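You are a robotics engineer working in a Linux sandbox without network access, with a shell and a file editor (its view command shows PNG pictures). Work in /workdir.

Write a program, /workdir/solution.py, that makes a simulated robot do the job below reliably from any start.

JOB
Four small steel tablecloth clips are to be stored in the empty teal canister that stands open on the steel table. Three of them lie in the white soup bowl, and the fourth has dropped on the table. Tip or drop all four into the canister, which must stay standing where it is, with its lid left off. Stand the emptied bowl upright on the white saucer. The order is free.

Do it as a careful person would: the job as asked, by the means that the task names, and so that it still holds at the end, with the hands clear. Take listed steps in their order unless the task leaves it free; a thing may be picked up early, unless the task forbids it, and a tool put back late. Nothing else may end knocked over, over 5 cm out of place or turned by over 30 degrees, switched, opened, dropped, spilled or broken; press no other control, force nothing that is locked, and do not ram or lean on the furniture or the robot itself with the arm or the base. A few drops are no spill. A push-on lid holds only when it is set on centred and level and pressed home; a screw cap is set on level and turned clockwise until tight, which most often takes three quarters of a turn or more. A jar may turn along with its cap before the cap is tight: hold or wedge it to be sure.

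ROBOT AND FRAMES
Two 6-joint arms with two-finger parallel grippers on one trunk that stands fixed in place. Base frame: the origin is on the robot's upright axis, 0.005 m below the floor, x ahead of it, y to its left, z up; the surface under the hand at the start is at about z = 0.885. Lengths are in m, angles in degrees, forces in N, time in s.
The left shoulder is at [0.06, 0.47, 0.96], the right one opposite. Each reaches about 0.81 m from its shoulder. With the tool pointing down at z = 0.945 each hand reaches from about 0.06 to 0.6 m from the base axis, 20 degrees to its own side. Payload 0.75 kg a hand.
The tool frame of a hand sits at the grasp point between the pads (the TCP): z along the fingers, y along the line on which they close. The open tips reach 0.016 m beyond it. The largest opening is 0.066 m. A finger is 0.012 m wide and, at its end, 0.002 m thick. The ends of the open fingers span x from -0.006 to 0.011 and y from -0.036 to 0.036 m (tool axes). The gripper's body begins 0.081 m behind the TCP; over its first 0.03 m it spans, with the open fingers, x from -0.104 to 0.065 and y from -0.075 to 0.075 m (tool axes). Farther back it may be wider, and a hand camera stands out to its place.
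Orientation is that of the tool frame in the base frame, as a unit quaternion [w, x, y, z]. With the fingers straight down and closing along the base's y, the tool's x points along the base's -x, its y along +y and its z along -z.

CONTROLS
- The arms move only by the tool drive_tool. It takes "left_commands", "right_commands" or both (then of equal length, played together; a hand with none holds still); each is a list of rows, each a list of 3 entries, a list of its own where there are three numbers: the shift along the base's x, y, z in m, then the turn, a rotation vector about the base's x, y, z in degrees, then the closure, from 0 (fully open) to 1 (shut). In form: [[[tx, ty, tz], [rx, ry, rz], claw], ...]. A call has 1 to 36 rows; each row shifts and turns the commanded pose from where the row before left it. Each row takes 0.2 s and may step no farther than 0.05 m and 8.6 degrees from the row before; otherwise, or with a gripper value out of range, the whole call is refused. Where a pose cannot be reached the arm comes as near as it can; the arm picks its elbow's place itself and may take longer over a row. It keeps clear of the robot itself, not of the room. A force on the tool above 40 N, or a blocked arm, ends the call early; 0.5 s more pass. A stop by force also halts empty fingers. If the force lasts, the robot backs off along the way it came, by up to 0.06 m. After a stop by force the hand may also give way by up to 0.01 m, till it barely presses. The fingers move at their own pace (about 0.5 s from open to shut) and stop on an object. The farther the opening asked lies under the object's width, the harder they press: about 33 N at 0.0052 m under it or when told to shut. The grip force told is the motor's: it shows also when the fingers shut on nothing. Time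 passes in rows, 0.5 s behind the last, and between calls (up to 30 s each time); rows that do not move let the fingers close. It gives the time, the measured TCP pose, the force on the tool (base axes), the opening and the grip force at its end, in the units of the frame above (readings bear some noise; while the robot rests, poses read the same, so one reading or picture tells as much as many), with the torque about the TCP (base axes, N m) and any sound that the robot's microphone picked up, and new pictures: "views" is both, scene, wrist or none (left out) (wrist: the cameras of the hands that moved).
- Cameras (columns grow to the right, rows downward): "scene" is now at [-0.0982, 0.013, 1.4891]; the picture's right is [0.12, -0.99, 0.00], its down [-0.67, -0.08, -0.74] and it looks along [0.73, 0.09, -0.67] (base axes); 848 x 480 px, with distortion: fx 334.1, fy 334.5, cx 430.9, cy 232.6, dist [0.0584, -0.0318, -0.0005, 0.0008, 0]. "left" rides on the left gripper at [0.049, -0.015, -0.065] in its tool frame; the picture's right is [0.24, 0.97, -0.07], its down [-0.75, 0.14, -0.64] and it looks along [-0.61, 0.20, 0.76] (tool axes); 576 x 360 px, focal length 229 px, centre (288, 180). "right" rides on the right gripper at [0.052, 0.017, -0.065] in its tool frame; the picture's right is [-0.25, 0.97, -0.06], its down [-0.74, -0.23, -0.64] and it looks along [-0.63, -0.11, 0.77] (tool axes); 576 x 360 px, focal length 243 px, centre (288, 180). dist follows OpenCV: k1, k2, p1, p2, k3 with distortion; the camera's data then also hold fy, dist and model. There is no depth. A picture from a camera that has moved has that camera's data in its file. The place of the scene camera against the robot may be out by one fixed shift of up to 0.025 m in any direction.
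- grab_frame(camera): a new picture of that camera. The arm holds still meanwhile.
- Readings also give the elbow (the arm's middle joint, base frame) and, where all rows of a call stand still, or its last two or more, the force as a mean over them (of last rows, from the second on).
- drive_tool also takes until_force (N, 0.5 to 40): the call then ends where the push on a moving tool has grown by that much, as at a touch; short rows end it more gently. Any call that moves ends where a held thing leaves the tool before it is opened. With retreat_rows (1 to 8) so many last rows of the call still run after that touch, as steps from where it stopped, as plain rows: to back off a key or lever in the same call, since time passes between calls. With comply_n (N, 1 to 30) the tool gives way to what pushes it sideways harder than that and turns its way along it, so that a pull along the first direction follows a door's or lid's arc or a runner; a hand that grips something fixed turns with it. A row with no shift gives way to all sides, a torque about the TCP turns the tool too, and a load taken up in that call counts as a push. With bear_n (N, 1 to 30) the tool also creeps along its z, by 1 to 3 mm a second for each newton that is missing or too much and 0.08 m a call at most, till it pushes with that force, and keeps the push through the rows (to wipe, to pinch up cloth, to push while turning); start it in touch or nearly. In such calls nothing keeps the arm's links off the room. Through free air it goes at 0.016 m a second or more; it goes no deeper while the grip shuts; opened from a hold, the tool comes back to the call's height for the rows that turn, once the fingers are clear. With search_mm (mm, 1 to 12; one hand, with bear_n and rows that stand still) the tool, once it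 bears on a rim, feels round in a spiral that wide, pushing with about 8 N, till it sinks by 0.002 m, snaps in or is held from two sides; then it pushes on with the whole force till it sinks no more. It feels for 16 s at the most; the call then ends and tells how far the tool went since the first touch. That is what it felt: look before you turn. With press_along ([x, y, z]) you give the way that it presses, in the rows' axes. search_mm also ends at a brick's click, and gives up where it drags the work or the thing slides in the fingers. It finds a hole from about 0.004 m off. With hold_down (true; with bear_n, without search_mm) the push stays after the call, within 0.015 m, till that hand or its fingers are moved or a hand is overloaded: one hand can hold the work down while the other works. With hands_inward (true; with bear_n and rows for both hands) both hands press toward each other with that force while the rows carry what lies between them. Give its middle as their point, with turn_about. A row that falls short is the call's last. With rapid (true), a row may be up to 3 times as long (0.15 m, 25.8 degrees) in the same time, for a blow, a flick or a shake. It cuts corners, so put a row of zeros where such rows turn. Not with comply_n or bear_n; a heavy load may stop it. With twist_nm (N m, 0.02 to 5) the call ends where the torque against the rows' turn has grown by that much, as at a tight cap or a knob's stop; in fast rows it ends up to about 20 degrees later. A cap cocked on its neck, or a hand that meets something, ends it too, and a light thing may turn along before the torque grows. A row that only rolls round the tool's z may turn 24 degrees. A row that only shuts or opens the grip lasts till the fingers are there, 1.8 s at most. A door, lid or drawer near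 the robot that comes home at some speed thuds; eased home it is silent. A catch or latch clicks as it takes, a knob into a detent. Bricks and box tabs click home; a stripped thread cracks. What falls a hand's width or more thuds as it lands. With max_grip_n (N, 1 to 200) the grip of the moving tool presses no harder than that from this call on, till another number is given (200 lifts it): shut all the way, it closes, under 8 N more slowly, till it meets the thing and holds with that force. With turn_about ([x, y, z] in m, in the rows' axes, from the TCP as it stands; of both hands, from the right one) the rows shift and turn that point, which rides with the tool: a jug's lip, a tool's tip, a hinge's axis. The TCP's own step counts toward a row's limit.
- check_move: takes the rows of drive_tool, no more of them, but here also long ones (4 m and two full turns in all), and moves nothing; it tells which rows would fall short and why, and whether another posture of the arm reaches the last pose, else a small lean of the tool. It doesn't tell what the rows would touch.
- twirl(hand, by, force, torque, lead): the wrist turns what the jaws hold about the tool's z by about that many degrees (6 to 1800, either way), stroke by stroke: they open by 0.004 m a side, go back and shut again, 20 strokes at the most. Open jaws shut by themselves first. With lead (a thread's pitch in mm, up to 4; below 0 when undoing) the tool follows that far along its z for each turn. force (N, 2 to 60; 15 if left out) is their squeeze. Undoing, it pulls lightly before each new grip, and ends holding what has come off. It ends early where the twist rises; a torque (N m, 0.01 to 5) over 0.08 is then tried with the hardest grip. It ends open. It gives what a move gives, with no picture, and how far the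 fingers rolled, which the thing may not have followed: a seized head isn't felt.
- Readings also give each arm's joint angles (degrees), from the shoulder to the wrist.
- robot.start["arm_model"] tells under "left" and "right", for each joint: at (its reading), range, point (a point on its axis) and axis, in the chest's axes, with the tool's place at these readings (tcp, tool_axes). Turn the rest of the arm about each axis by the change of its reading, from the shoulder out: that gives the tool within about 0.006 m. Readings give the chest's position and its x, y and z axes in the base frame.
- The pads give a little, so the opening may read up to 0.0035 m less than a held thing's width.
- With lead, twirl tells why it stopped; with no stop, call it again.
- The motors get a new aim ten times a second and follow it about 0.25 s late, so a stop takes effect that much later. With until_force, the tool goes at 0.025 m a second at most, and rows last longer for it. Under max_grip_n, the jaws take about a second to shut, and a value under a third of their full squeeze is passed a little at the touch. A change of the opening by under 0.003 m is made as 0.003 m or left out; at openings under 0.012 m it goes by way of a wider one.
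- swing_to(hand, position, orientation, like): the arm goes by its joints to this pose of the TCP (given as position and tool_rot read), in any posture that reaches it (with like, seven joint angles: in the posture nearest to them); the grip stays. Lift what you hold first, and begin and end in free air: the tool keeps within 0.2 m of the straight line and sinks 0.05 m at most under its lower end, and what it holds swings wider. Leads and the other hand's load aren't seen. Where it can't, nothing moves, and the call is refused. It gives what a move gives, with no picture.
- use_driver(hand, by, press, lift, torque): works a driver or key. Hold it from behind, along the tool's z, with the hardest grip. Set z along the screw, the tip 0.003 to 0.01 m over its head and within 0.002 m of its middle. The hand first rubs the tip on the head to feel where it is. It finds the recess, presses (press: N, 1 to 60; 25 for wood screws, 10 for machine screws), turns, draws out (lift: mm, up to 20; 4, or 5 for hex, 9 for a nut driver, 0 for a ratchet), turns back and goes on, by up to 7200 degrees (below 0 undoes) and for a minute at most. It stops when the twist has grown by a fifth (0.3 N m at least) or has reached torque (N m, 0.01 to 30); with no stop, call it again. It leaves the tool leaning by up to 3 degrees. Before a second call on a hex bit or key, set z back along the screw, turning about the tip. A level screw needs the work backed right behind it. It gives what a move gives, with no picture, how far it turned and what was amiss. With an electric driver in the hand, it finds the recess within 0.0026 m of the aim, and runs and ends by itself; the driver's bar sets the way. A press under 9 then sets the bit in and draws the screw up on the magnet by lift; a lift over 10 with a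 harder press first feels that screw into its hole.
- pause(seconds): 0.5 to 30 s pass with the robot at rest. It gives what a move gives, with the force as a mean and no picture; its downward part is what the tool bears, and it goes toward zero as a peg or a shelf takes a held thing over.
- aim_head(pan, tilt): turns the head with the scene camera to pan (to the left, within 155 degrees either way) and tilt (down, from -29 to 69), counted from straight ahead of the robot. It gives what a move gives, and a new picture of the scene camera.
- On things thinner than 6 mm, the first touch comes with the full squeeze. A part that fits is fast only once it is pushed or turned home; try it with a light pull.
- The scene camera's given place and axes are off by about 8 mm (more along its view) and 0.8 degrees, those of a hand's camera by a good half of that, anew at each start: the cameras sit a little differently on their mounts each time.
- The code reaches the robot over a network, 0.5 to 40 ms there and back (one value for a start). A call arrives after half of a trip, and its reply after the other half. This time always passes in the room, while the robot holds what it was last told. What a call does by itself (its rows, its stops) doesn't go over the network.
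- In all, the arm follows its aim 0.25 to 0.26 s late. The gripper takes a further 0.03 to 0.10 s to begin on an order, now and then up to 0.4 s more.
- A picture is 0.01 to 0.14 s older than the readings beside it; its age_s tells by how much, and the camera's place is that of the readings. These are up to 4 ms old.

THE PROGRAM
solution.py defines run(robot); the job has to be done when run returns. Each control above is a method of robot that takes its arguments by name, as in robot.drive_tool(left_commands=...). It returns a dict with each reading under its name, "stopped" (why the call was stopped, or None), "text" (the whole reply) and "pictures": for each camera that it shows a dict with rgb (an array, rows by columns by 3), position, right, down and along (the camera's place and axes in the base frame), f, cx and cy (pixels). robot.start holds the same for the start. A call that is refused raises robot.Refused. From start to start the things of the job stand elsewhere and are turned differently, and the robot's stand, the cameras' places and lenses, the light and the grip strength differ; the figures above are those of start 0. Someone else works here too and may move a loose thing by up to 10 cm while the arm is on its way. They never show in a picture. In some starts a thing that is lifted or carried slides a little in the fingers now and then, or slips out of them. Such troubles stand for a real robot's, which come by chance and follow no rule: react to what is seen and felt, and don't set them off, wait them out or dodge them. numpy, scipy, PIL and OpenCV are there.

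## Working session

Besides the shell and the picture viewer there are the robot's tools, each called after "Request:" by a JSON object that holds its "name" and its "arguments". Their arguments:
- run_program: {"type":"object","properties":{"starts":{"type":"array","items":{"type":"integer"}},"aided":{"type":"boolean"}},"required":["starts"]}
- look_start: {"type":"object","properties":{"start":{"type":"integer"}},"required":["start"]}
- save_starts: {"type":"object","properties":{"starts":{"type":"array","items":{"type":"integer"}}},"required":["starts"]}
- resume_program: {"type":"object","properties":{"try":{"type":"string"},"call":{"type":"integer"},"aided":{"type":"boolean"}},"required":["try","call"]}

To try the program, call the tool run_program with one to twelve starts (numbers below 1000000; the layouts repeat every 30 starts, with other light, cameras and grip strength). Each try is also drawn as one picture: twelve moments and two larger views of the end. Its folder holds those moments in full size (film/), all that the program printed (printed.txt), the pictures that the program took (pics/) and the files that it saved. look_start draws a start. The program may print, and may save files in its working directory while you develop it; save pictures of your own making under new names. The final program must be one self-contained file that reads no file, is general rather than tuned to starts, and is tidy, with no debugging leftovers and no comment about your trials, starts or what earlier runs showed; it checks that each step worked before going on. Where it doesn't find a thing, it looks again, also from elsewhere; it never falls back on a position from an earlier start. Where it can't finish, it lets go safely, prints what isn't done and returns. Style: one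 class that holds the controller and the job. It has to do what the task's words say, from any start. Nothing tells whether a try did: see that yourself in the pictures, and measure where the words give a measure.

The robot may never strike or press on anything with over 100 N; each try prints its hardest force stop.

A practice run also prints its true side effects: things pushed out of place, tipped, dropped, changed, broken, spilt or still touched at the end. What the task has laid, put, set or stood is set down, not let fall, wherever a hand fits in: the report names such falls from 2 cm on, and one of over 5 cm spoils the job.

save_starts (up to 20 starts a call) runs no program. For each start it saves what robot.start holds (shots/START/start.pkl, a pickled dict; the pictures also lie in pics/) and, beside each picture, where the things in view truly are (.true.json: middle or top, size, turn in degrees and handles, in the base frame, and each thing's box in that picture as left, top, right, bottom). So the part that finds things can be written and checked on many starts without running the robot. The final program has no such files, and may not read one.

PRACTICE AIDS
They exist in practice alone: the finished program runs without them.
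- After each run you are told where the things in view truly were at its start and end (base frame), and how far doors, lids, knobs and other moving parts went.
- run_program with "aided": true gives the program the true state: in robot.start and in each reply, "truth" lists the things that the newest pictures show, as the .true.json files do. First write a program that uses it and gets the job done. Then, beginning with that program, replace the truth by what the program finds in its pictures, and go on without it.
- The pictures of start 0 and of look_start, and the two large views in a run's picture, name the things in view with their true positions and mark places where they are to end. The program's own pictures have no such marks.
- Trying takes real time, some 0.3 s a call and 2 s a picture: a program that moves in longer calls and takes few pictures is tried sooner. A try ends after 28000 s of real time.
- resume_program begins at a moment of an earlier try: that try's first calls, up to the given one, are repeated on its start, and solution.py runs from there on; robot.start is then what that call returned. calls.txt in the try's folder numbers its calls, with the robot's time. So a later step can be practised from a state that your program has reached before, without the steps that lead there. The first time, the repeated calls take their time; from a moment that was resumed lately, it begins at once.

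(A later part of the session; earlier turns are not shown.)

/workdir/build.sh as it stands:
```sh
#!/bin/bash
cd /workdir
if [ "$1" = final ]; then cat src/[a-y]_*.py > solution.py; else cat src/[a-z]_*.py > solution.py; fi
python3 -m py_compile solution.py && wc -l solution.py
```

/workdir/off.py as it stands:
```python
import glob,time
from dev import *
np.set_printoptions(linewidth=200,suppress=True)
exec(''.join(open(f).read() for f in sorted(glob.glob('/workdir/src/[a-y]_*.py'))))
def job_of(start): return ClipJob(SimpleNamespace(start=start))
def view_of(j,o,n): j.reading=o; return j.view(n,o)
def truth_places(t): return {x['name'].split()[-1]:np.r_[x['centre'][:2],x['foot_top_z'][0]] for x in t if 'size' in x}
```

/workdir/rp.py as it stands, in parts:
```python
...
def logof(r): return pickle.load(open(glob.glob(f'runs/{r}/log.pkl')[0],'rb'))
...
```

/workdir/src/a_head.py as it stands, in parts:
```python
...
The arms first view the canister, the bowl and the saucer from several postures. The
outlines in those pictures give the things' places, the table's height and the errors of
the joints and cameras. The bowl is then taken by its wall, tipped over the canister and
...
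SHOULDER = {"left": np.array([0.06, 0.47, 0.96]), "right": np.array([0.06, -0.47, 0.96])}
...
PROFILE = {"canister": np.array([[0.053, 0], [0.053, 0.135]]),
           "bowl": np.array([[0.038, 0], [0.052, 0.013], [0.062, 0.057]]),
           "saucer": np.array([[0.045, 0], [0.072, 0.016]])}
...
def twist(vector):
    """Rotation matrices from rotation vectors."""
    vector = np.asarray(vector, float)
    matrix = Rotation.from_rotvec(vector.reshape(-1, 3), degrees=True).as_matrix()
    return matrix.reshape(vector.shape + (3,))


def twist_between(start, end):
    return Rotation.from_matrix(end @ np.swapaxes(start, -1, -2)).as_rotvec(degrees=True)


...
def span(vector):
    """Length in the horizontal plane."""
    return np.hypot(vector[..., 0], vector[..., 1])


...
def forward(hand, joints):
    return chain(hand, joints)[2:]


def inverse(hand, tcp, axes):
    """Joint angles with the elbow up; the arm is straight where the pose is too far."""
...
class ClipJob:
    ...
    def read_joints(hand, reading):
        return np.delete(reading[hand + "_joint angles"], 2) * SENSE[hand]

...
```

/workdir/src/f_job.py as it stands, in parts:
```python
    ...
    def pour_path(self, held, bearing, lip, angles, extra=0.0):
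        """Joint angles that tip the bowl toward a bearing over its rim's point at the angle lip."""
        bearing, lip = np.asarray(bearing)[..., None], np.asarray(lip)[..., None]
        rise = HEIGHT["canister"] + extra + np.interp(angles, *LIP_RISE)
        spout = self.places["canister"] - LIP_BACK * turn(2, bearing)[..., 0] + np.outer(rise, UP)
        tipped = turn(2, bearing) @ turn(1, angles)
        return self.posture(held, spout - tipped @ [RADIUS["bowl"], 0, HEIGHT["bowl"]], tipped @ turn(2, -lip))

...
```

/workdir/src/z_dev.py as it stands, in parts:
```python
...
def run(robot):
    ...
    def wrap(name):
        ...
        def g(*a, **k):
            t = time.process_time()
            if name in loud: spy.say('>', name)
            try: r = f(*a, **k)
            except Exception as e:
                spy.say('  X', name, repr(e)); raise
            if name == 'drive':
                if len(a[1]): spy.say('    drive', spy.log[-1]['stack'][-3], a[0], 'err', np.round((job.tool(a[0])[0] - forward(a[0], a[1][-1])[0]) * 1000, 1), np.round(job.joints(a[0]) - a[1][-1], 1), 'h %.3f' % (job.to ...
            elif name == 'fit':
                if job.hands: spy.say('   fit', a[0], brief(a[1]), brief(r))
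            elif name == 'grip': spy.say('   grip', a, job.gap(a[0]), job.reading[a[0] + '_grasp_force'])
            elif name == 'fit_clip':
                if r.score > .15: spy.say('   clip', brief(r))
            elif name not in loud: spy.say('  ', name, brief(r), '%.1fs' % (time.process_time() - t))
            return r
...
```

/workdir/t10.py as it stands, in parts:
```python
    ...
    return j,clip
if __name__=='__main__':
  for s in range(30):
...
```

```bash
cd /workdir && cat > rep.py <<'E'
from rp import *
import re,os
def truths(log):
    for i,e in enumerate(log):
        if e.get('truth') and e.get('pictures'):
            yield i,[dict(x,centre=np.array(x['centre'])) for x in e['truth'] if 'size' in x]
def report(r):
    log=logof(r);tr=open(f'runs/{r}/trace.txt').read().split('\n');out=[]
    last={};seen=[]
    for i,t in truths(log):
        st=log[i].get('state',{});held=st.get('held')
        T={x['name'].split()[-1]:x for x in t}
        for n in PROFILE:
            if n in T:
                if n=='bowl' and held and held.name=='bowl': last.pop(n,0);continue
                if n in last and (span(T[n]['centre']-last[n][1])>.004 or T[n]['tilt']>3): out.append(f"MOVE {n} [{last[n][0]}-{i}] {np.round(T[n]['centre']-last[n][1],3)} tilt {T[n]['tilt']} {log[i]['stack'][2:4]}")
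                last[n]=(i,T[n]['centre'])
        for x in t:
            if 'clip' in x['name'] and all(span(x['centre']-(T[n]['centre'] if n in T else last.get(n,(0,np.zeros(3)))[1]))>.055 for n in('bowl','canister')) and x['centre'][2]<.93 and not any(span(x['centre']-p)<.006 for p in seen):
                if seen: out.append(f"CLIP at [{i}] {x['centre']} tilt {x['tilt']} {log[i].get('stack',[])[2:4]}")
                seen.append(x['centre'])
    F=[int(m.group(1)) for l in tr if (m:=re.search(r' F (\d+)$',l))]
    conf=[];
    for k,l in enumerate(tr):
        if '> confirm_clip' in l:
            m=[re.search(r'score=([\d.]+)',x).group(1)[1:4] for x in tr[k+1:k+4] if '  clip <' in x];conf.append(m[0] if m else '-')
    th=[log[int(l[1:l.index(']')])]['stack'] for l in tr if 'thud' in l];th=[s[2] if len(s)>2 else s[-1] for s in th]
    print(r,'t',int(log[-1].get('t',0)),'Fmax',max(F),'cal',re.findall(r'calibrate \{(.*?)\}','\n'.join(tr))[-1:],'conf',*conf,'| hold',*[int(float(x)*1000) for x in re.findall(r'check_hold ([\d.]+)','\n'.join(tr))],'| thuds',*th)
    for l in out: print('    ',l)
    prev=None
    for l in tr:
        if '  X ' in l and l[:l.index(']')]!=prev: print('    ',l[:170]);prev=l[:l.index(']')]
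if __name__=='__main__':
    for a in sys.argv[1:]:
        for r in sorted(glob.glob(f'runs/{a}*/log.pkl'),key=lambda s:int(re.search(r'start(\d+)',s).group(1))): report(r.split('/')[1])
E
python3 rep.py 006; du -sh runs/*; df -h . | tail -1
```

```text
006_start1 t 345 Fmax 39 cal ['scene:0.9773,left:0.9835,right:0.9467'] conf .47 - - - - .20 | hold 5 6 | thuds next_step next_step next_step
006_start2 t 294 Fmax 35 cal ['scene:0.9604,left:0.9785,right:0.9565'] conf .45 .19 .19 | hold 12 3 | thuds next_step
006_start4 t 284 Fmax 33 cal ['scene:0.9773,left:0.9472,right:0.9468'] conf .45 - | hold 1 4 | thuds next_step next_step next_step
006_start10 t 310 Fmax 36 cal ['scene:0.9820,left:0.9431,right:0.9351'] conf .48 .16 - - | hold 9 11 | thuds next_step
006_start22 t 280 Fmax 30 cal ['scene:0.9818,left:0.9630,right:0.9597'] conf .56 | hold 4 12 | thuds next_step next_step next_step
     CLIP at [71] [0.068 0.196 0.053] tilt 180 ['next_step', 'stand_bowl']
006_start29 t 287 Fmax 28 cal ['scene:0.9864,left:0.9566,right:0.9743'] conf .52 .23 | hold 3 9 | thuds next_step next_step
26M	runs/003_start0
80M	runs/004_start11
81M	runs/004_start3
79M	runs/004_start8
63M	runs/005_start0
78M	runs/005_start5
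66M	runs/006_start1
63M	runs/006_start10
61M	runs/006_start2
59M	runs/006_start22
61M	runs/006_start29
62M	runs/006_start4
/dev/vda        252G  2.4G   79G   3% /
```

Request:
{"name": "run_program", "arguments": {"starts": [33,36,37,38,39,41,42,43,44,45,46,47], "aided": true}}

```text
start 33: the program ran to its end; ended at 284 s after 142 calls; force stops 0; side effects: none; picture: runs/007_start33/film.png
truly, at the start (base frame, m): tablecloth clip middle [0.5, -0.273, 0.911], turned -98.0 degrees; canister middle [0.423, -0.073, 0.95], turned -146.0 degrees; tablecloth clip middle [0.493, -0.234, 0.917], turned -133.0 degrees; tablecloth clip middle [0.491, -0.261, 0.898], turned 21.0 degrees; tablecloth clip middle [0.345, 0.109, 0.89], turned -49.0 degrees; soup bowl middle [0.497, -0.259, 0.911], turned -86.0 degrees; saucer middle [0.647, -0.161, 0.891], turned -172.0 degrees; stained napkin middle [0.457, 0.419, 0.884], its own corners [[0.226, 0.507, 0.883], [0.365, 0.189, 0.883], [0.69, 0.33, 0.884], [0.55, 0.653, 0.885]], 99% lying open
truly, at the end (base frame, m): canister middle [0.42, -0.072, 0.95], turned -144.0 degrees; soup bowl middle [0.652, -0.163, 0.92], turned -131.0 degrees; saucer middle [0.647, -0.161, 0.891], turned -172.0 degrees; stained napkin middle [0.457, 0.419, 0.884], its own corners [[0.226, 0.507, 0.883], [0.365, 0.189, 0.883], [0.69, 0.33, 0.884], [0.55, 0.653, 0.885]], 99% lying open; napkin middle [0.522, -0.548, 0.883], its own corners [[0.339, -0.358, 0.885], [0.336, -0.722, 0.884], [0.696, -0.731, 0.883], [0.699, -0.368, 0.884]], 100% lying open
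All clips are in the canister, and the bowl stands on the saucer.

start 36: the program ran to its end; ended at 281 s after 141 calls; force stops 0; side effects: none; picture: runs/007_start36/film.png
truly, at the start (base frame, m): tablecloth clip middle [0.453, -0.33, 0.924], turned -125.0 degrees; canister middle [0.347, -0.157, 0.956], turned 152.0 degrees; tablecloth clip middle [0.487, -0.317, 0.916], turned -59.0 degrees; tablecloth clip middle [0.461, -0.326, 0.903], turned -135.0 degrees; tablecloth clip middle [0.514, -0.052, 0.895], turned -176.0 degrees; soup bowl middle [0.459, -0.313, 0.917], turned -95.0 degrees; saucer middle [0.627, -0.249, 0.896], turned -109.0 degrees; stained napkin middle [0.525, 0.363, 0.889], its own corners [[0.31, 0.486, 0.889], [0.398, 0.15, 0.889], [0.741, 0.239, 0.889], [0.653, 0.58, 0.89]], 99% lying open
truly, at the end (base frame, m): canister middle [0.347, -0.157, 0.956], turned 151.0 degrees; tablecloth clip middle [0.341, -0.173, 0.922], turned -179.0 degrees; soup bowl middle [0.629, -0.248, 0.926], turned -43.0 degrees; saucer middle [0.627, -0.249, 0.896], turned -109.0 degrees; napkin middle [0.437, -0.602, 0.889], its own corners [[0.286, -0.386, 0.89], [0.226, -0.745, 0.889], [0.581, -0.81, 0.889], [0.641, -0.452, 0.889]], 100% lying open; stained napkin middle [0.525, 0.363, 0.889], its own corners [[0.31, 0.486, 0.889], [0.398, 0.15, 0.889], [0.741, 0.239, 0.889], [0.653, 0.58, 0.89]], 99% lying open
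All clips are in the canister, and the bowl stands on the saucer.

start 37: the program ran to its end; ended at 292 s after 143 calls; force stops 0; side effects: none; picture: runs/007_start37/film.png
truly, at the start (base frame, m): tablecloth clip middle [0.47, -0.253, 0.89], turned -108.0 degrees; canister middle [0.448, -0.053, 0.943], turned 166.0 degrees; tablecloth clip middle [0.448, -0.248, 0.901], turned -59.0 degrees; tablecloth clip middle [0.476, -0.222, 0.89], turned 3.0 degrees; tablecloth clip middle [0.398, 0.078, 0.882], turned -10.0 degrees; soup bowl middle [0.461, -0.238, 0.905], turned -95.0 degrees; saucer middle [0.636, -0.125, 0.884], turned -7.0 degrees; stained napkin middle [0.531, 0.437, 0.877], its own corners [[0.316, 0.561, 0.877], [0.402, 0.225, 0.877], [0.746, 0.312, 0.877], [0.659, 0.654, 0.878]], 99% lying open; napkin middle [0.439, -0.528, 0.876], its own corners [[0.289, -0.311, 0.878], [0.228, -0.669, 0.877], [0.582, -0.736, 0.877], [0.643, -0.378, 0.877]], 100% lying open
truly, at the end (base frame, m): tablecloth clip middle [0.415, -0.068, 0.919], turned -88.0 degrees; canister middle [0.448, -0.053, 0.943], turned 166.0 degrees; tablecloth clip middle [0.441, -0.085, 0.896], turned -168.0 degrees; tablecloth clip middle [0.415, -0.055, 0.885], turned -88.0 degrees; tablecloth clip middle [0.466, -0.06, 0.895], turned 100.0 degrees; soup bowl middle [0.636, -0.127, 0.914], turned 173.0 degrees; saucer middle [0.636, -0.125, 0.884], turned -7.0 degrees; napkin middle [0.439, -0.528, 0.876], its own corners [[0.289, -0.311, 0.878], [0.228, -0.669, 0.877], [0.582, -0.736, 0.877], [0.643, -0.378, 0.877]], 100% lying open; stained napkin middle [0.531, 0.437, 0.877], its own corners [[0.316, 0.561, 0.877], [0.402, 0.225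, 0.877], [0.746, 0.312, 0.877], [0.659, 0.654, 0.878]], 99% lying open
truly, parts that move: iron heat dial turns from 0 (shut) to 270 (open) degrees: 0 at the start, 0 to 0 on the way, 0 at the end
All clips are in the canister, and the bowl stands on the saucer.

start 38: the program ran to its end; ended at 277 s after 139 calls; force stops 0; side effects: none; picture: runs/007_start38/film.png
truly, at the start (base frame, m): tablecloth clip middle [0.462, -0.196, 0.92], turned -122.0 degrees; canister middle [0.333, -0.024, 0.952], turned -172.0 degrees; tablecloth clip middle [0.49, -0.174, 0.912], turned -60.0 degrees; tablecloth clip middle [0.46, -0.177, 0.899], turned 48.0 degrees; tablecloth clip middle [0.426, 0.105, 0.891], turned 110.0 degrees; soup bowl middle [0.466, -0.177, 0.913], turned -93.0 degrees; saucer middle [0.642, -0.166, 0.892], turned 0.0 degrees; stained napkin middle [0.505, 0.501, 0.885], its own corners [[0.284, 0.614, 0.885], [0.386, 0.283, 0.885], [0.726, 0.385, 0.885], [0.623, 0.723, 0.886]], 99% lying open; napkin middle [0.457, -0.467, 0.885], its own corners [[0.297, -0.258, 0.886], [0.252, -0.618, 0.885], [0.609, -0.669, 0.885], [0.654, -0.308, 0.886]], 100% lying open
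truly, at the end (base frame, m): canister middle [0.333, -0.025, 0.952], turned -172.0 degrees; tablecloth clip middle [0.362, -0.022, 0.914], turned -98.0 degrees; soup bowl middle [0.646, -0.167, 0.922], turned -27.0 degrees; saucer middle [0.642, -0.166, 0.892], turned 0.0 degrees; napkin middle [0.457, -0.467, 0.885], its own corners [[0.297, -0.258, 0.886], [0.252, -0.618, 0.885], [0.609, -0.669, 0.885], [0.654, -0.308, 0.886]], 100% lying open; stained napkin middle [0.505, 0.501, 0.885], its own corners [[0.284, 0.614, 0.885], [0.386, 0.283, 0.885], [0.726, 0.385, 0.885], [0.623, 0.723, 0.886]], 99% lying open
All clips are in the canister, and the bowl stands on the saucer.

start 39: the program ran to its end; ended at 331 s after 152 calls; force stops 0; side effects: none; picture: runs/007_start39/film.png
truly, at the start (base frame, m): tablecloth clip middle [0.535, 0.112, 0.917], turned -119.0 degrees; canister middle [0.404, 0.271, 0.948], turned 94.0 degrees; tablecloth clip middle [0.562, 0.132, 0.909], turned -65.0 degrees; tablecloth clip middle [0.534, 0.131, 0.895], turned 51.0 degrees; tablecloth clip middle [0.518, 0.397, 0.887], turned 61.0 degrees; soup bowl middle [0.54, 0.13, 0.91], turned -95.0 degrees; saucer middle [0.72, 0.253, 0.889], turned -87.0 degrees
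truly, at the end (base frame, m): canister middle [0.404, 0.271, 0.948], turned 94.0 degrees; soup bowl middle [0.725, 0.257, 0.919], turned -116.0 degrees; saucer middle [0.72, 0.253, 0.889], turned -87.0 degrees
truly, parts that move: iron heat dial turns from 0 (shut) to 270 (open) degrees: 0 at the start, 0 to 0 on the way, 0 at the end
All clips are in the canister, and the bowl stands on the saucer.

start 41: the program ran to its end; ended at 359 s after 168 calls; force stops 1, the hardest at 40 N; side effects: none; picture: runs/007_start41/film.png
truly, at the start (base frame, m): tablecloth clip middle [0.504, -0.278, 0.89], turned -94.0 degrees; canister middle [0.392, -0.068, 0.943], turned 155.0 degrees; tablecloth clip middle [0.498, -0.256, 0.902], turned -54.0 degrees; tablecloth clip middle [0.5, -0.248, 0.89], turned 21.0 degrees; tablecloth clip middle [0.451, 0.083, 0.882], turned -91.0 degrees; soup bowl middle [0.491, -0.266, 0.905], turned -86.0 degrees; saucer middle [0.659, -0.178, 0.884], turned -2.0 degrees; stained napkin middle [0.451, 0.412, 0.877], its own corners [[0.218, 0.499, 0.877], [0.358, 0.182, 0.877], [0.683, 0.323, 0.877], [0.542, 0.647, 0.878]], 99% lying open
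truly, at the end (base frame, m): canister middle [0.392, -0.068, 0.943], turned 155.0 degrees; soup bowl middle [0.66, -0.174, 0.914], turned -42.0 degrees; saucer middle [0.659, -0.178, 0.884], turned -2.0 degrees; stained napkin middle [0.451, 0.412, 0.877], its own corners [[0.218, 0.499, 0.877], [0.358, 0.182, 0.877], [0.683, 0.323, 0.877], [0.542, 0.647, 0.878]], 99% lying open; napkin middle [0.517, -0.555, 0.876], its own corners [[0.333, -0.365, 0.878], [0.331, -0.729, 0.877], [0.691, -0.738, 0.877], [0.694, -0.374, 0.877]], 100% lying open
Trying again: stopped in row 4 (right hand): the force on the tool passed its limit at 40 N (the readings are from after the stop); the commanded pose is now the measured one
All clips are in the canister, and the bowl stands on the saucer.

start 42: the program ran to its end; ended at 289 s after 137 calls; force stops 0; side effects: none; picture: runs/007_start42/film.png
truly, at the start (base frame, m): tablecloth clip middle [0.485, 0.019, 0.915], turned -135.0 degrees; canister middle [0.402, 0.195, 0.95], turned -69.0 degrees; tablecloth clip middle [0.501, 0.059, 0.912], turned -28.0 degrees; tablecloth clip middle [0.474, 0.048, 0.898], turned 67.0 degrees; tablecloth clip middle [0.463, 0.308, 0.89], turned -122.0 degrees; soup bowl middle [0.48, 0.048, 0.912], turned -89.0 degrees; saucer middle [0.635, 0.173, 0.891], turned 9.0 degrees; napkin middle [0.488, -0.242, 0.883], its own corners [[0.316, -0.042, 0.885], [0.293, -0.405, 0.884], [0.652, -0.434, 0.884], [0.675, -0.072, 0.884]], 100% lying open
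truly, at the end (base frame, m): canister middle [0.402, 0.196, 0.95], turned -69.0 degrees; soup bowl middle [0.64, 0.171, 0.921], turned -66.0 degrees; saucer middle [0.635, 0.173, 0.891], turned 9.0 degrees; lid middle [0.616, 0.43, 0.905], turned -89.0 degrees; napkin middle [0.488, -0.242, 0.883], its own corners [[0.316, -0.042, 0.885], [0.293, -0.405, 0.884], [0.652, -0.434, 0.884], [0.675, -0.072, 0.884]], 100% lying open; stained napkin middle [0.478, 0.727, 0.884], its own corners [[0.251, 0.827, 0.884], [0.372, 0.503, 0.884], [0.705, 0.625, 0.884], [0.583, 0.956, 0.885]], 99% lying open
truly, parts that move: iron heat dial turns from 0 (shut) to 270 (open) degrees: 0 at the start, 0 to 0 on the way, 0 at the end
All clips are in the canister, and the bowl stands on the saucer.

start 43: the program ran to its end; ended at 423 s after 203 calls; force stops 3, the hardest at 40 N; side effects: none; picture: runs/007_start43/film.png
truly, at the start (base frame, m): tablecloth clip middle [0.468, -0.171, 0.9], turned -148.0 degrees; canister middle [0.32, -0.021, 0.939], turned -55.0 degrees; tablecloth clip middle [0.494, -0.14, 0.891], turned -60.0 degrees; tablecloth clip middle [0.463, -0.14, 0.887], turned -80.0 degrees; tablecloth clip middle [0.392, 0.262, 0.879], turned 173.0 degrees; soup bowl middle [0.469, -0.14, 0.901], turned -90.0 degrees; saucer middle [0.638, -0.092, 0.88], turned 175.0 degrees; stained napkin middle [0.479, 0.539, 0.873], its own corners [[0.254, 0.642, 0.873], [0.37, 0.316, 0.873], [0.704, 0.432, 0.873], [0.588, 0.765, 0.874]], 99% lying open; napkin middle [0.473, -0.431, 0.872], its own corners [[0.304, -0.228, 0.874], [0.274, -0.591, 0.873], [0.633, -0.626, 0.873], [0.662, -0.264, 0.873]], 100% lying open
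truly, at the end (base frame, m): canister middle [0.319, -0.02, 0.939], turned -55.0 degrees; soup bowl middle [0.642, -0.093, 0.91], turned 178.0 degrees; saucer middle [0.638, -0.092, 0.88], turned 175.0 degrees; napkin middle [0.473, -0.431, 0.872], its own corners [[0.304, -0.228, 0.874], [0.274, -0.591, 0.873], [0.633, -0.626, 0.873], [0.662, -0.264, 0.873]], 100% lying open; stained napkin middle [0.479, 0.539, 0.873], its own corners [[0.254, 0.642, 0.873], [0.37, 0.316, 0.873], [0.704, 0.432, 0.873], [0.588, 0.765, 0.874]], 99% lying open
Trying again: stopped in row 3 (left hand): the force on the tool passed its limit at 40 N (the readings are from after the stop); the commanded pose is now the measured one
Trying again: stopped in row 4 (left hand): the force on the tool passed its limit at 40 N (the readings are from after the stop); the commanded pose is now the measured one
Trying again: stopped in row 6 (left hand): the force on the tool passed its limit at 40 N (the readings are from after the stop); the commanded pose is now the measured one
All clips are in the canister, and the bowl stands on the saucer.

start 44: the program ran to its end; ended at 537 s after 272 calls; force stops 0; side effects: none; picture: runs/007_start44/film.png
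truly, at the start (base frame, m): tablecloth clip middle [0.464, -0.274, 0.898], turned -132.0 degrees; canister middle [0.352, -0.031, 0.951], turned -100.0 degrees; tablecloth clip middle [0.474, -0.264, 0.911], turned -89.0 degrees; tablecloth clip middle [0.478, -0.247, 0.898], turned -13.0 degrees; tablecloth clip middle [0.378, 0.159, 0.89], turned -85.0 degrees; soup bowl middle [0.459, -0.258, 0.913], turned -95.0 degrees; saucer middle [0.629, -0.174, 0.892], turned 160.0 degrees; stained napkin middle [0.521, 0.418, 0.885], its own corners [[0.305, 0.539, 0.884], [0.395, 0.204, 0.884], [0.738, 0.295, 0.885], [0.647, 0.636, 0.886]], 99% lying open
truly, at the end (base frame, m): tablecloth clip middle [0.384, -0.041, 0.929], turned 25.0 degrees; canister middle [0.352, -0.031, 0.951], turned -100.0 degrees; soup bowl middle [0.633, -0.174, 0.922], turned -101.0 degrees; saucer middle [0.629, -0.174, 0.892], turned 160.0 degrees; napkin middle [0.44, -0.548, 0.884], its own corners [[0.288, -0.333, 0.886], [0.23, -0.692, 0.885], [0.585, -0.755, 0.885], [0.642, -0.396, 0.885]], 100% lying open; stained napkin middle [0.521, 0.418, 0.885], its own corners [[0.305, 0.539, 0.884], [0.395, 0.204, 0.884], [0.738, 0.295, 0.885], [0.647, 0.636, 0.886]], 99% lying open
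truly, parts that move: iron heat dial turns from 0 (shut) to 270 (open) degrees: 0 at the start, 0 to 0 on the way, 0 at the end
All clips are in the canister, and the bowl stands on the saucer.

start 45: the program ran to its end; ended at 338 s after 163 calls; force stops 0; side effects: none; picture: runs/007_start45/film.png
truly, at the start (base frame, m): tablecloth clip middle [0.539, -0.302, 0.903], turned -100.0 degrees; canister middle [0.451, -0.024, 0.942], turned -153.0 degrees; tablecloth clip middle [0.514, -0.253, 0.913], turned 102.0 degrees; tablecloth clip middle [0.529, -0.288, 0.889], turned 26.0 degrees; tablecloth clip middle [0.439, 0.118, 0.881], turned -109.0 degrees; soup bowl middle [0.535, -0.286, 0.903], turned -85.0 degrees; saucer middle [0.697, -0.18, 0.882], turned 102.0 degrees; stained napkin middle [0.481, 0.391, 0.876], its own corners [[0.248, 0.474, 0.875], [0.393, 0.159, 0.875], [0.716, 0.307, 0.875], [0.569, 0.627, 0.876]], 99% lying open
truly, at the end (base frame, m): canister middle [0.45, -0.024, 0.942], turned -153.0 degrees; soup bowl middle [0.704, -0.184, 0.912], turned -155.0 degrees; saucer middle [0.697, -0.18, 0.882], turned 102.0 degrees; stained napkin middle [0.481, 0.391, 0.876], its own corners [[0.248, 0.474, 0.875], [0.393, 0.159, 0.875], [0.716, 0.307, 0.875], [0.569, 0.627, 0.876]], 99% lying open; napkin middle [0.565, -0.575, 0.875], its own corners [[0.378, -0.389, 0.877], [0.383, -0.752, 0.875], [0.743, -0.754, 0.875], [0.739, -0.391, 0.876]], 100% lying open
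truly, parts that move: iron heat dial turns from 0 (shut) to 270 (open) degrees: 0 at the start, 0 to 0 on the way, 0 at the end
All clips are in the canister, and the bowl stands on the saucer.

start 46: the program ran to its end; ended at 287 s after 135 calls; force stops 0; side effects: none; picture: runs/007_start46/film.png
truly, at the start (base frame, m): tablecloth clip middle [0.593, 0.26, 0.919], turned -149.0 degrees; canister middle [0.423, 0.341, 0.954], turned -34.0 degrees; tablecloth clip middle [0.573, 0.26, 0.914], turned -54.0 degrees; tablecloth clip middle [0.58, 0.236, 0.901], turned -149.0 degrees; tablecloth clip middle [0.503, 0.482, 0.893], turned 45.0 degrees; soup bowl middle [0.581, 0.25, 0.915], turned -84.0 degrees; saucer middle [0.734, 0.371, 0.895], turned -7.0 degrees
truly, at the end (base frame, m): canister middle [0.423, 0.341, 0.954], turned -34.0 degrees; soup bowl middle [0.739, 0.37, 0.924], turned -131.0 degrees; saucer middle [0.734, 0.371, 0.895], turned -7.0 degrees
All clips are in the canister, and the bowl stands on the saucer.

start 47: the program ran to its end; ended at 369 s after 173 calls; force stops 3, the hardest at 40 N; side effects: none; picture: runs/007_start47/film.png
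truly, at the start (base frame, m): tablecloth clip middle [0.53, -0.074, 0.91], turned -120.0 degrees; canister middle [0.43, 0.117, 0.949], turned 147.0 degrees; tablecloth clip middle [0.515, -0.027, 0.92], turned -170.0 degrees; tablecloth clip middle [0.514, -0.051, 0.896], turned 0.0 degrees; tablecloth clip middle [0.344, 0.346, 0.888], turned 61.0 degrees; soup bowl middle [0.519, -0.051, 0.91], turned -83.0 degrees; saucer middle [0.637, 0.124, 0.889], turned -171.0 degrees; napkin middle [0.558, -0.339, 0.882], its own corners [[0.366, -0.158, 0.884], [0.381, -0.522, 0.882], [0.741, -0.513, 0.882], [0.726, -0.15, 0.883]], 100% lying open
truly, at the end (base frame, m): canister middle [0.431, 0.117, 0.949], turned 147.0 degrees; soup bowl middle [0.646, 0.126, 0.919], turned -111.0 degrees; saucer middle [0.637, 0.124, 0.889], turned -171.0 degrees; stained napkin middle [0.446, 0.624, 0.883], its own corners [[0.21, 0.7, 0.882], [0.364, 0.39, 0.882], [0.683, 0.546, 0.882], [0.526, 0.862, 0.883]], 99% lying open; napkin middle [0.558, -0.339, 0.882], its own corners [[0.366, -0.158, 0.884], [0.381, -0.522, 0.882], [0.741, -0.513, 0.882], [0.726, -0.15, 0.883]], 100% lying open
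truly, parts that move: iron heat dial turns from 0 (shut) to 270 (open) degrees: 0 at the start, 0 to 0 on the way, 0 at the end
Trying again: stopped in row 2 (left hand): the force on the tool passed its limit at 40 N (the readings are from after the stop); the commanded pose is now the measured one
Trying again: stopped in row 4 (left hand): the force on the tool passed its limit at 40 N (the readings are from after the stop); the commanded pose is now the measured one
Trying again: stopped in row 5 (left hand): the force on the tool passed its limit at 40 N (the readings are from after the stop); the commanded pose is now the measured one
All clips are in the canister, and the bowl stands on the saucer.
```

```bash
cd /workdir; sed -i 's/th=\[s\[2\] if len(s)>2/th=[s[3] if len(s)>3/; s/\[2:4\]/[3:5]/g' rep.py; python3 rep.py 007; python3 - <<'E'
from rep import *
log=logof('006_start22')
for i,t in truths(log):
    if 50<i<100 or i>120: print(i,[(x['name'][:5],x['centre'].tolist()) for x in t if 'clip' in x['name']])
E
sed -n '/> pour/,/> stand/p' runs/006_start22/trace.txt | cut -c1-150
```

```text
007_start33 t 284 Fmax 33 cal ['scene:0.9776,left:0.9387,right:0.9116'] conf .39 - | hold 9 7 | thuds pour drop_clip
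007_start36 t 280 Fmax 33 cal ['scene:0.9821,left:0.9574,right:0.9590'] conf .43 .16 | hold 6 6 | thuds pour
007_start37 t 291 Fmax 30 cal ['scene:0.9816,left:0.9679,right:0.9176'] conf .45 - | hold 3 4 | thuds pour
007_start38 t 277 Fmax 34 cal ['scene:0.9823,left:0.9545,right:0.9319'] conf .41 - | hold 13 8 | thuds pour
007_start39 t 331 Fmax 32 cal ['scene:0.9872,left:0.9423,right:0.9576'] conf .50 .18 .24 .17 | hold 15 7 | thuds pour drop_clip
007_start41 t 358 Fmax 34 cal ['scene:0.9872,left:0.9282,right:0.9431'] conf .44 .15 - .17 .18 - - | hold 4 9 | thuds pour drop_clip
     [135]   X drive RuntimeError('stopped in row 4 (right hand): the force on the tool passed its limit at 40 N (the readings are from after the stop); the commanded pose is 
007_start42 t 289 Fmax 33 cal ['scene:0.9866,left:0.9582,right:0.9459'] conf .44 .17 | hold 12 9 | thuds pour drop_clip
007_start43 t 422 Fmax 37 cal ['scene:0.9683,left:0.9529,right:0.9538'] conf .51 .17 - - - .17 - - - | hold 5 5 | thuds pour drop_clip
     [142]   X drive RuntimeError('stopped in row 3 (left hand): the force on the tool passed its limit at 40 N (the readings are from after the stop); the commanded pose is n
     [158]   X drive RuntimeError('stopped in row 4 (left hand): the force on the tool passed its limit at 40 N (the readings are from after the stop); the commanded pose is n
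     [185]   X drive RuntimeError('stopped in row 6 (left hand): the force on the tool passed its limit at 40 N (the readings are from after the stop); the commanded pose is n
007_start44 t 537 Fmax 33 cal ['scene:0.9915,left:0.9660,right:0.9452'] conf .47 - | hold 9 3 5 6 5 5 11 5 | thuds pour
007_start45 t 338 Fmax 37 cal ['scene:0.9915,left:0.9794,right:0.9567'] conf .49 .18 .17 - .16 | hold 5 8 | thuds pour
007_start46 t 286 Fmax 34 cal ['scene:0.9825,left:0.9600,right:0.9518'] conf .51 .22 | hold 6 10 | thuds pour
007_start47 t 368 Fmax 33 cal ['scene:0.9814,left:0.9453,right:0.9286'] conf .39 - .15 | hold 5 7 | thuds pour drop_clip
     MOVE bowl [47-68] [-0.144 -0.005  0.   ] tilt 0 ['take_stock', 'look']
     [52]   X drive RuntimeError('stopped in row 2 (left hand): the force on the tool passed its limit at 40 N (the readings are from after the stop); the commanded pose is no
     [53]   X drive RuntimeError('stopped in row 4 (left hand): the force on the tool passed its limit at 40 N (the readings are from after the stop); the commanded pose is no
     [54]   X drive RuntimeError('stopped in row 5 (left hand): the force on the tool passed its limit at 40 N (the readings are from after the stop); the commanded pose is no
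56 [('table', [0.498, -0.172, 1.093]), ('table', [0.486, -0.151, 1.099]), ('table', [0.503, -0.177, 1.079]), ('table', [0.444, 0.054, 0.892])]
57 [('table', [0.498, -0.172, 1.093]), ('table', [0.486, -0.151, 1.099]), ('table', [0.503, -0.177, 1.079]), ('table', [0.444, 0.054, 0.892])]
61 [('table', [0.496, -0.161, 1.073]), ('table', [0.486, -0.144, 1.066]), ('table', [0.511, -0.176, 1.081]), ('table', [0.444, 0.054, 0.892])]
62 [('table', [0.496, -0.161, 1.073]), ('table', [0.486, -0.144, 1.066]), ('table', [0.511, -0.176, 1.081]), ('table', [0.444, 0.054, 0.892])]
71 [('table', [0.068, 0.196, 0.053]), ('table', [0.45, -0.09, 0.894]), ('table', [0.435, -0.092, 0.898]), ('table', [0.444, 0.054, 0.892])]
72 [('table', [0.068, 0.196, 0.053]), ('table', [0.45, -0.09, 0.894]), ('table', [0.435, -0.092, 0.898]), ('table', [0.444, 0.054, 0.892])]
85 [('table', [0.068, 0.196, 0.053]), ('table', [0.45, -0.09, 0.894]), ('table', [0.435, -0.092, 0.898]), ('table', [0.444, 0.054, 0.892])]
87 [('table', [0.444, 0.054, 0.892])]
88 [('table', [0.444, 0.054, 0.892])]
91 [('table', [0.444, 0.054, 0.892])]
93 [('table', [0.45, -0.09, 0.894]), ('table', [0.435, -0.092, 0.898]), ('table', [0.444, 0.054, 0.892])]
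96 [('table', [0.45, -0.09, 0.894]), ('table', [0.435, -0.092, 0.898]), ('table', [0.444, 0.054, 0.892])]
98 [('table', [0.45, -0.09, 0.894]), ('table', [0.435, -0.092, 0.898]), ('table', [0.444, 0.054, 0.892])]
124 [('table', [0.442, -0.131, 0.897])]
126 []
128 []
131 []
133 [('table', [0.068, 0.196, 0.053]), ('table', [0.451, -0.087, 0.894])]
[54] > pour
[55]     drive travel right err [-4.6  0.1 10.2] [ 0.2 -1.2  0.  -0.1  0.4 -0. ] h 0.225 gap 0.008 F 24
[57]    fit bowl [scene,left] <foot=[0.503, -0.171, 1.062] in_view=141 support=0.8582>
[57]    check_hold 0.0047 0.1s
[57]    fit canister [scene,left] <foot=[0.437, -0.111, 0.883] in_view=187 support=0.9305>
[57]    follow 0.0002 0.0s
[58]     drive settle right err [ 2.   0.  -2.4] [-0.   0.2  0.1  0.1 -0.5 -0. ] h 0.199 gap 0.008 F 6
[59]     drive pour right err [ 0.2 -0.2 -5.8] [-0.1  0.5  0.1  0.2  0.3  0.2] h 0.229 gap 0.008 F 25
[60]     drive pour right err [ 0.8 -1.1  1.1] [-0.2 -0.  -0.2  0.3  0.1 -0.1] h 0.255 gap 0.008 F 22
[62]    fit canister [scene,left] <foot=[0.437, -0.111, 0.883] in_view=187 support=0.9305>
[62]    follow 0.0000 0.0s
[63]     drive pour right err [ 0.   1.3 -0.4] [ 0.1  0.1  0.  -0.1 -0.2  0.4] h 0.258 gap 0.0078 F 21
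[64]     drive pour right err [-0.7 -1.6  1.1] [ 0.  -0.3  0.3 -0.3  0.1  0.6] h 0.261 gap 0.0076 F 6
[65]    ! None ['heard: thud']
[65]     drive pour right err [-0.8 -1.2  4.3] [ 0.  -0.4 -0.3  0.5  0.1 -0.4] h 0.269 gap 0.0076 F 4
[66]    ! None ['heard: thud, thud, thud']
[66]     drive pour right err [ 1.8  0.8 -2.2] [-0.1  0.6 -0.5  0.2  0.2 -0.2] h 0.256 gap 0.0076 F 4
[67]     drive pour right err [0.1 0.2 1.3] [ 0.1 -0.1 -0.4  0.4 -0.1 -0.4] h 0.240 gap 0.0076 F 4
[68]     drive pour right err [-1.2  1.2 -0.4] [ 0.1  0.1  0.1 -0.5  0.2 -0.1] h 0.238 gap 0.0076 F 4
[69]     drive pour right err [-1.9 -0.   5.2] [ 0.1 -1.2  1.3  0.3 -1.2 -2. ] h 0.227 gap 0.0072 F 15
[69] > stand_bowl
```

```bash
cd /workdir && grep -v "drive\|grip\|fit \|follow" runs/007_start44/trace.txt | cut -c1-130 | head -50; python3 - <<'E'
from rep import *
log=logof('007_start44')
for i,t in truths(log):
    if 50<i<230 and i%3==0: print(i,[(x['name'][:1],x['centre'].tolist(),x['tilt']) for x in t if 'clip' in x['name'] or 'bowl' in x['name']])
E
grep "^\[\(4[4-9]\|5[0-9]\|6[0-8]\)\]" runs/007_start47/trace.txt | cut -c1-140
```

```text
[0] > get_bearings
[34]    calibrate {scene:0.9915,left:0.9660,right:0.9452} 1.7s
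[40]    inspect_bowl arr(730, 3) 0.1s
[41] > take_bowl
[41]    plan_bowl [<hand=right foot=[0.029, -0.041, 0.051]>,[arr(3, 6),arr(3, 6),arr(10, 6)]] 0.1s
[51] > pour
[54]    check_hold 0.0094 0.1s
[65]    ! None ['heard: thud']
[68] > stand_bowl
[71]    check_hold 0.0039 0.1s
[85]    inspect_bowl arr(992, 3) 0.1s
[86] > take_bowl
[86]    plan_bowl [<hand=right foot=[0.029, -0.041, 0.051]>,[arr(3, 6),arr(3, 6),arr(10, 6)]] 0.1s
[97] > pour
[100]    check_hold 0.0053 0.1s
[114] > stand_bowl
[117]    check_hold 0.0065 0.1s
[132]    inspect_bowl arr(691, 3) 0.2s
[133] > take_bowl
[133]    plan_bowl [<hand=right foot=[0.029, -0.041, 0.051]>,[arr(3, 6),arr(3, 6),arr(10, 6)]] 0.1s
[143] > pour
[146]    check_hold 0.0057 0.1s
[159] > stand_bowl
[162]    check_hold 0.0051 0.1s
[177]    inspect_bowl arr(754, 3) 0.1s
[178] > take_bowl
[178]    plan_bowl [<hand=right foot=[0.029, -0.041, 0.051]>,[arr(3, 6),arr(3, 6),arr(10, 6)]] 0.1s
[188] > pour
[191]    check_hold 0.0112 0.1s
[205] > stand_bowl
[208]    check_hold 0.0059 0.2s
[222]    inspect_bowl [] 0.1s
[233]    clip <foot=[0.367, 0.169, 0.882] face=0.0000 yaw=276.0000 score=0.4832>
[233]    clip <foot=[0.75, 0.041, 0.882] face=1.0000 yaw=339.0000 score=0.1735>
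[233]    search_table [<foot=[0.367, 0.169, 0.882] face=0.0000 yaw=276.0000 score=0.4832>,<foot=[0.75, 0.041, 0.882] face=1.0000 y
[233] > confirm_clip
[237]    clip <foot=[0.37, 0.171, 0.882] face=0.0000 yaw=273.0000 score=0.4786>
[237] > take_clip
[237]    plan_pinch [left,arr(3, 6),0.0220] 0.0s
[246] > drop_clip
[267]    clip <foot=[0.762, 0.118, 0.882] face=3.0000 yaw=348.0000 score=0.1504>
[267]    clip <foot=[0.716, -0.359, 0.882] face=0.0000 yaw=345.0000 score=0.1753>
[267]    search_table [<foot=[0.716, -0.359, 0.882] face=0.0000 yaw=345.0000 score=0.1753>] 2.4s
[267] > confirm_clip
54 [('t', [0.281, 0.001, 1.084], 3), ('t', [0.28, 0.008, 1.096], 3), ('t', [0.282, 0.034, 1.083], 3), ('t', [0.378, 0.159, 0.89], 0), ('s', [0.27, 0.014, 1.097], 3)]
60 [('t', [0.273, 0.007, 1.064], 49), ('t', [0.293, 0.009, 1.064], 49), ('t', [0.277, 0.039, 1.079], 49), ('t', [0.378, 0.159, 0.89], 0), ('s', [0.275, 0.013, 1.088], 49)]
84 [('t', [0.636, -0.194, 0.908], 0), ('t', [0.651, -0.159, 0.907], 0), ('t', [0.378, 0.159, 0.89], 0), ('s', [0.631, -0.175, 0.922], 0)]
90 [('t', [0.636, -0.194, 0.908], 0), ('t', [0.651, -0.159, 0.907], 0), ('t', [0.378, 0.159, 0.89], 0), ('s', [0.631, -0.175, 0.922], 0)]
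99 [('t', [0.274, -0.008, 1.076], 2), ('t', [0.297, 0.021, 1.077], 2), ('t', [0.378, 0.159, 0.89], 0), ('s', [0.274, 0.011, 1.091], 2)]
105 [('t', [0.261, 0.0, 1.07], 49), ('t', [0.284, 0.031, 1.065], 50), ('t', [0.378, 0.159, 0.89], 0), ('s', [0.274, 0.013, 1.086], 49)]
117 [('t', [0.592, -0.204, 0.987], 6), ('t', [0.628, -0.19, 0.989], 4), ('t', [0.378, 0.159, 0.89], 0), ('s', [0.602, -0.187, 1.001], 5)]
129 [('t', [0.626, -0.194, 0.909], 2), ('t', [0.657, -0.171, 0.908], 0), ('t', [0.378, 0.159, 0.89], 0), ('s', [0.632, -0.175, 0.922], 0)]
132 [('t', [0.626, -0.194, 0.909], 2), ('t', [0.657, -0.171, 0.908], 0), ('t', [0.378, 0.159, 0.89], 0), ('s', [0.632, -0.175, 0.922], 0)]
138 [('t', [0.626, -0.194, 0.909], 2), ('t', [0.657, -0.171, 0.908], 0), ('t', [0.378, 0.159, 0.89], 0), ('s', [0.632, -0.175, 0.922], 0)]
162 [('t', [0.592, -0.207, 0.987], 3), ('t', [0.623, -0.185, 0.986], 0), ('t', [0.378, 0.159, 0.89], 0), ('s', [0.598, -0.188, 0.999], 1)]
174 [('t', [0.627, -0.192, 0.909], 2), ('t', [0.653, -0.165, 0.908], 1), ('t', [0.378, 0.159, 0.89], 0), ('s', [0.629, -0.172, 0.922], 0)]
177 [('t', [0.627, -0.192, 0.909], 2), ('t', [0.653, -0.165, 0.908], 1), ('t', [0.378, 0.159, 0.89], 0), ('s', [0.629, -0.172, 0.922], 0)]
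183 [('t', [0.627, -0.192, 0.909], 2), ('t', [0.653, -0.165, 0.908], 1), ('t', [0.378, 0.159, 0.89], 0), ('s', [0.629, -0.172, 0.922], 0)]
207 [('t', [0.382, -0.041, 0.929], 90), ('t', [0.367, -0.049, 0.893], 90), ('t', [0.378, 0.159, 0.89], 0), ('s', [0.6, -0.186, 1.001], 3)]
219 [('t', [0.382, -0.041, 0.929], 90), ('t', [0.367, -0.049, 0.893], 90), ('t', [0.378, 0.159, 0.89], 0), ('s', [0.633, -0.174, 0.922], 0)]
222 [('t', [0.382, -0.041, 0.929], 90), ('t', [0.378, 0.159, 0.89], 0), ('s', [0.633, -0.174, 0.922], 0)]
225 [('t', [0.382, -0.041, 0.929], 90), ('t', [0.378, 0.159, 0.89], 0), ('s', [0.633, -0.174, 0.922], 0)]
[44]    grip ('left', 0.03) 0.03 0.0
[45]     drive travel left err [1.  0.8 4.9] [ 0.  -0.3 -0.3  0.3  0.3 -0. ] h 0.105 gap 0.03 F 20
[47]    fit bowl [scene,right] <foot=[0.522, -0.058, 0.887] in_view=101 support=0.9505>
[47]    fit canister [scene,right] <foot=[0.435, 0.111, 0.886] in_view=51 support=1.0000>
[47]    follow 0.0017 0.0s
[48]     drive glide left err [-0.9  0.4  0.3] [-0.  -0.3  0.5 -0.1 -0.3 -0.1] h 0.074 gap 0.03 F 22
[49]     drive glide left err [ 0.5 -0.2  0. ] [ 0.   0.3 -0.7 -0.   0.6 -0. ] h 0.044 gap 0.03 F 30
[50]    grip ('left', 0) 0.0078 25.9
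[51]     drive glide left err [  0.4   2.2 -16.8] [ 0.1  1.1  0.5  0.1 -0.2 -0.3] h 0.052 gap 0.0078 F 19
[52]    ! stopped in row 2 (left hand): the force on the tool passed its limit at 40 N (the readings are from after the stop); the commanded
[52]   X drive RuntimeError('stopped in row 2 (left hand): the force on the tool passed its limit at 40 N (the readings are from after the s
[52]   X take_bowl RuntimeError('stopped in row 2 (left hand): the force on the tool passed its limit at 40 N (the readings are from after t
[52] > pour
[53]    ! stopped in row 4 (left hand): the force on the tool passed its limit at 40 N (the readings are from after the stop); the commanded
[53]   X drive RuntimeError('stopped in row 4 (left hand): the force on the tool passed its limit at 40 N (the readings are from after the s
[53]   X pour RuntimeError('stopped in row 4 (left hand): the force on the tool passed its limit at 40 N (the readings are from after the st
[53] > pour
[54]    ! stopped in row 5 (left hand): the force on the tool passed its limit at 40 N (the readings are from after the stop); the commanded
[54]   X drive RuntimeError('stopped in row 5 (left hand): the force on the tool passed its limit at 40 N (the readings are from after the s
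[54]   X pour RuntimeError('stopped in row 5 (left hand): the force on the tool passed its limit at 40 N (the readings are from after the st
[54] > let_go
[54] > hand_over
[55]     drive travel left err [ -0.1   1.  -21.8] [ 0.4  1.3  1.5 -0.8 -1.5 -0. ] h 0.097 gap 0.0076 F 26
[56]     drive glide left err [ 1.3  1.8 12.7] [ 0.2 -1.3  0.1 -0.4  0.1  0.1] h 0.082 gap 0.0076 F 22
[57]     drive settle left err [ 1.3 -2.1  2.1] [ 0.   0.2 -0.5  0.2 -0.2 -0.2] h 0.071 gap 0.0076 F 22
[58]     drive glide left err [-1.3 -1.6  3.1] [-0.3 -0.2 -0.1  0.6  0.   0.1] h 0.047 gap 0.0073 F 9
[59]     drive glide left err [-2.1 -3.2  4.5] [-0.3 -0.3  0.1  0.5 -0.7  0.1] h 0.045 gap 0.0076 F 13
[60]    grip ('left', 0.0186) 0.0186 0.1
[61]    grip ('left', 0.029599999999999998) 0.0294 0.2
[62]     drive glide left err [-0.4 -0.  -7.4] [-0.1  0.9 -0.3  0.   0.6  0.2] h 0.093 gap 0.0294 F 21
[63]     drive lift left err [-1.4  0.2  2.4] [-0.1 -0.3 -0.  -0.2  0.2  0.2] h 0.125 gap 0.0294 F 9
[65]     drive travel right err [-1.4  0.3 -1.8] [0.  0.  0.3 0.  0.3 0.4] h 0.313 gap 0.0659 F 10
[65]    grip ('right', 0.066) 0.0659 0.1
[66]     drive travel left err [1.7 0.2 4. ] [ 0.2  0.2 -1.  -0.2  0.1  0.3] h 0.319 gap 0.0294 F 16
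[67]    grip ('left', 0.066) 0.0659 0.0
[68]    fit canister [scene] <foot=[0.435, 0.111, 0.886] in_view=104 support=0.9519>
[68]    fit bowl [scene] <foot=[0.376, -0.06, 0.887] in_view=78 support=1.0000>
[68]    fit saucer [scene] <foot=[0.643, 0.116, 0.886] in_view=33 support=1.0000>
[68]    follow 0.0020 0.0s
```

```bash
cd /workdir && sed -n 60,70p runs/006_start22/calls.txt | cut -c1-120; python3 - <<'E'
from rp import *
log=logof('006_start22')
rows=log[66]['args']['right_commands']
open('solution.py','w').write('''import pickle
ROWS=%r
def run(robot):
    log=[]
    def see(k):
        for c in ('left','right'):
            o=robot.grab_frame(camera=c);log.append(o)
        print(k,[(x['centre'],x['yaw'],x['tilt']) for x in log[-2]['truth'] if 'clip' in x['name'] and x['centre'][1]<0 or 'bowl' in x['name']])
    see(-1)
    for k in range(0,len(ROWS),1):
        o=robot.drive_tool(right_commands=ROWS[k:k+1]);see('thud' in o['text'])
    pickle.dump(log,open('log.pkl','wb'))
'''%(rows,))
E
```

```text
60 123.5 s drive_tool
61 123.5 s grab_frame
62 123.5 s grab_frame
63 125.7 s drive_tool
64 127.6 s drive_tool
65 129.6 s drive_tool
66 131.9 s drive_tool
67 134.2 s drive_tool
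68 135.6 s drive_tool
69 141.9 s drive_tool
70 145.4 s drive_tool
```

Request:
{"name": "resume_program", "arguments": {"try": "006_start22", "call": 65, "aided": true}}

```text
start 22: the program ran to its end; ended at 137 s after 29 calls; force stops 0; side effects: used soup bowl tipped; used soup bowl is still touched; picture: runs/008_start22/film.png
truly, at the start (base frame, m): tablecloth clip middle [0.542, -0.265, 0.913], turned 89.0 degrees; canister middle [0.435, -0.111, 0.952], turned -179.0 degrees; tablecloth clip middle [0.533, -0.247, 0.924], turned -102.0 degrees; tablecloth clip middle [0.546, -0.269, 0.9], turned -144.0 degrees; tablecloth clip middle [0.444, 0.054, 0.892], turned -119.0 degrees; soup bowl middle [0.546, -0.265, 0.914], turned -83.0 degrees; saucer middle [0.683, -0.162, 0.893], turned 11.0 degrees; stained napkin middle [0.473, 0.41, 0.886], its own corners [[0.237, 0.486, 0.885], [0.392, 0.176, 0.885], [0.71, 0.332, 0.886], [0.554, 0.648, 0.887]], 99% lying open
truly, at the end (base frame, m): canister middle [0.435, -0.11, 0.952], turned -180.0 degrees; tablecloth clip middle [0.444, 0.054, 0.892], turned -119.0 degrees; soup bowl middle [0.455, -0.124, 1.097], turned -155.0 degrees; saucer middle [0.683, -0.162, 0.893], turned 11.0 degrees; wine cork middle [0.675, 0.011, 0.906], turned -83.0 degrees; lid middle [0.641, 0.128, 0.907], turned -83.0 degrees
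-1 [([0.391, -0.065, 1.022], -81.0, 134), ([0.407, -0.092, 0.938], 86.0, 99), ([0.409, -0.125, 1.018], -83.0, 101), ([0.47, -0.14, 1.1], -131.0, 91)]
True [([0.45, -0.09, 0.894], 144.0, 90), ([0.471, -0.14, 1.096], -132.0, 92)]
False [([0.45, -0.09, 0.894], 144.0, 90), ([0.47, -0.137, 1.097], -135.0, 94)]
False [([0.45, -0.09, 0.894], 144.0, 90), ([0.467, -0.135, 1.097], -138.0, 97)]
False [([0.45, -0.09, 0.894], 144.0, 90), ([0.466, -0.133, 1.097], -141.0, 99)]
False [([0.45, -0.09, 0.894], 144.0, 90), ([0.463, -0.132, 1.097], -144.0, 101)]
False [([0.45, -0.09, 0.894], 144.0, 90), ([0.461, -0.13, 1.098], -147.0, 104)]
False [([0.45, -0.09, 0.894], 144.0, 90), ([0.46, -0.128, 1.098], -150.0, 106)]
False [([0.45, -0.09, 0.894], 144.0, 90), ([0.457, -0.126, 1.098], -152.0, 109)]
False [([0.45, -0.09, 0.894], 144.0, 90), ([0.455, -0.124, 1.097], -155.0, 111)]
```

```bash
cd /workdir && ./build.sh && cat > lag.py <<'E'
from rp import *
def jac(h,q):
    t,a=forward(h,q+np.vstack([np.eye(6)*.01,np.zeros(6)]))
    return np.c_[(t[:6]-t[6]),np.radians(twist_between(np.repeat(a[6:],6,0),a[:6]))].T/np.radians(.01)
D=[]
for r in sorted(glob.glob('runs/00[67]_*/log.pkl')):
    r=r.split('/')[1];log=logof(r);j=job_of(log[0])
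    for h in SHOULDER:
        q=j.read_joints(h,log[0]);p,A=forward(h,q);c=q.copy();hist=[c];reset=False
        for i,e in enumerate(log):
            rows=e.get('args',{}).get(h+'_commands')
            if not rows: continue
            path=[]
            for d,w,_ in rows:
                p=p+d;A=twist(w)@A;path.append(inverse(h,p,A))
            q=j.read_joints(h,e)
            if e['stopped']: p,A=forward(h,q)
            W=np.r_[e[h+'_ft_force'],e[h+'_wrist_torque']];held=e['state']['held']
            D.append(dict(run=r,h=h,i=i,path=np.array(path),q=q,W=W,tau=jac(h,q).T@W,stop=bool(e['stopped']),load=held.middle if held and held.hand==h and held.name=='bowl' else None,stack=e['stack']))
pickle.dump(D,open('lag.pkl','wb'))
import matplotlib;matplotlib.use('Agg');import matplotlib.pyplot as P
f,ax=P.subplots(3,6,figsize=(18,9))
for k,(r,h) in enumerate((('007_start47','left'),('006_start1','left'),('006_start1','right'))):
    d=[x for x in D if x['run']==r and x['h']==h and not x['stop']]
    lag=np.array([x['path'][-1]-x['q'] for x in d]);tau=np.array([x['tau'] for x in d]);lev=np.array([-jac(h,x['q'])[2] for x in d]);col=['r' if x['load'] is not None else 'b' for x in d]
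    for n,m in enumerate((1,2,4)):
        ax[k,n].scatter(lag[:,m],tau[:,m],c=col,s=8);ax[k,3+n].scatter(lev[:,m],lag[:,m],c=col,s=8)
P.tight_layout();P.savefig('v/a.png',dpi=70)
E
python3 lag.py
```

```text
1386 solution.pyTraceback (most recent call last):
  File "/workdir/lag.py", line 21, in <module>
    import matplotlib;matplotlib.use('Agg');import matplotlib.pyplot as P
    ^^^^^^^^^^^^^^^^^
ModuleNotFoundError: No module named 'matplotlib'
```

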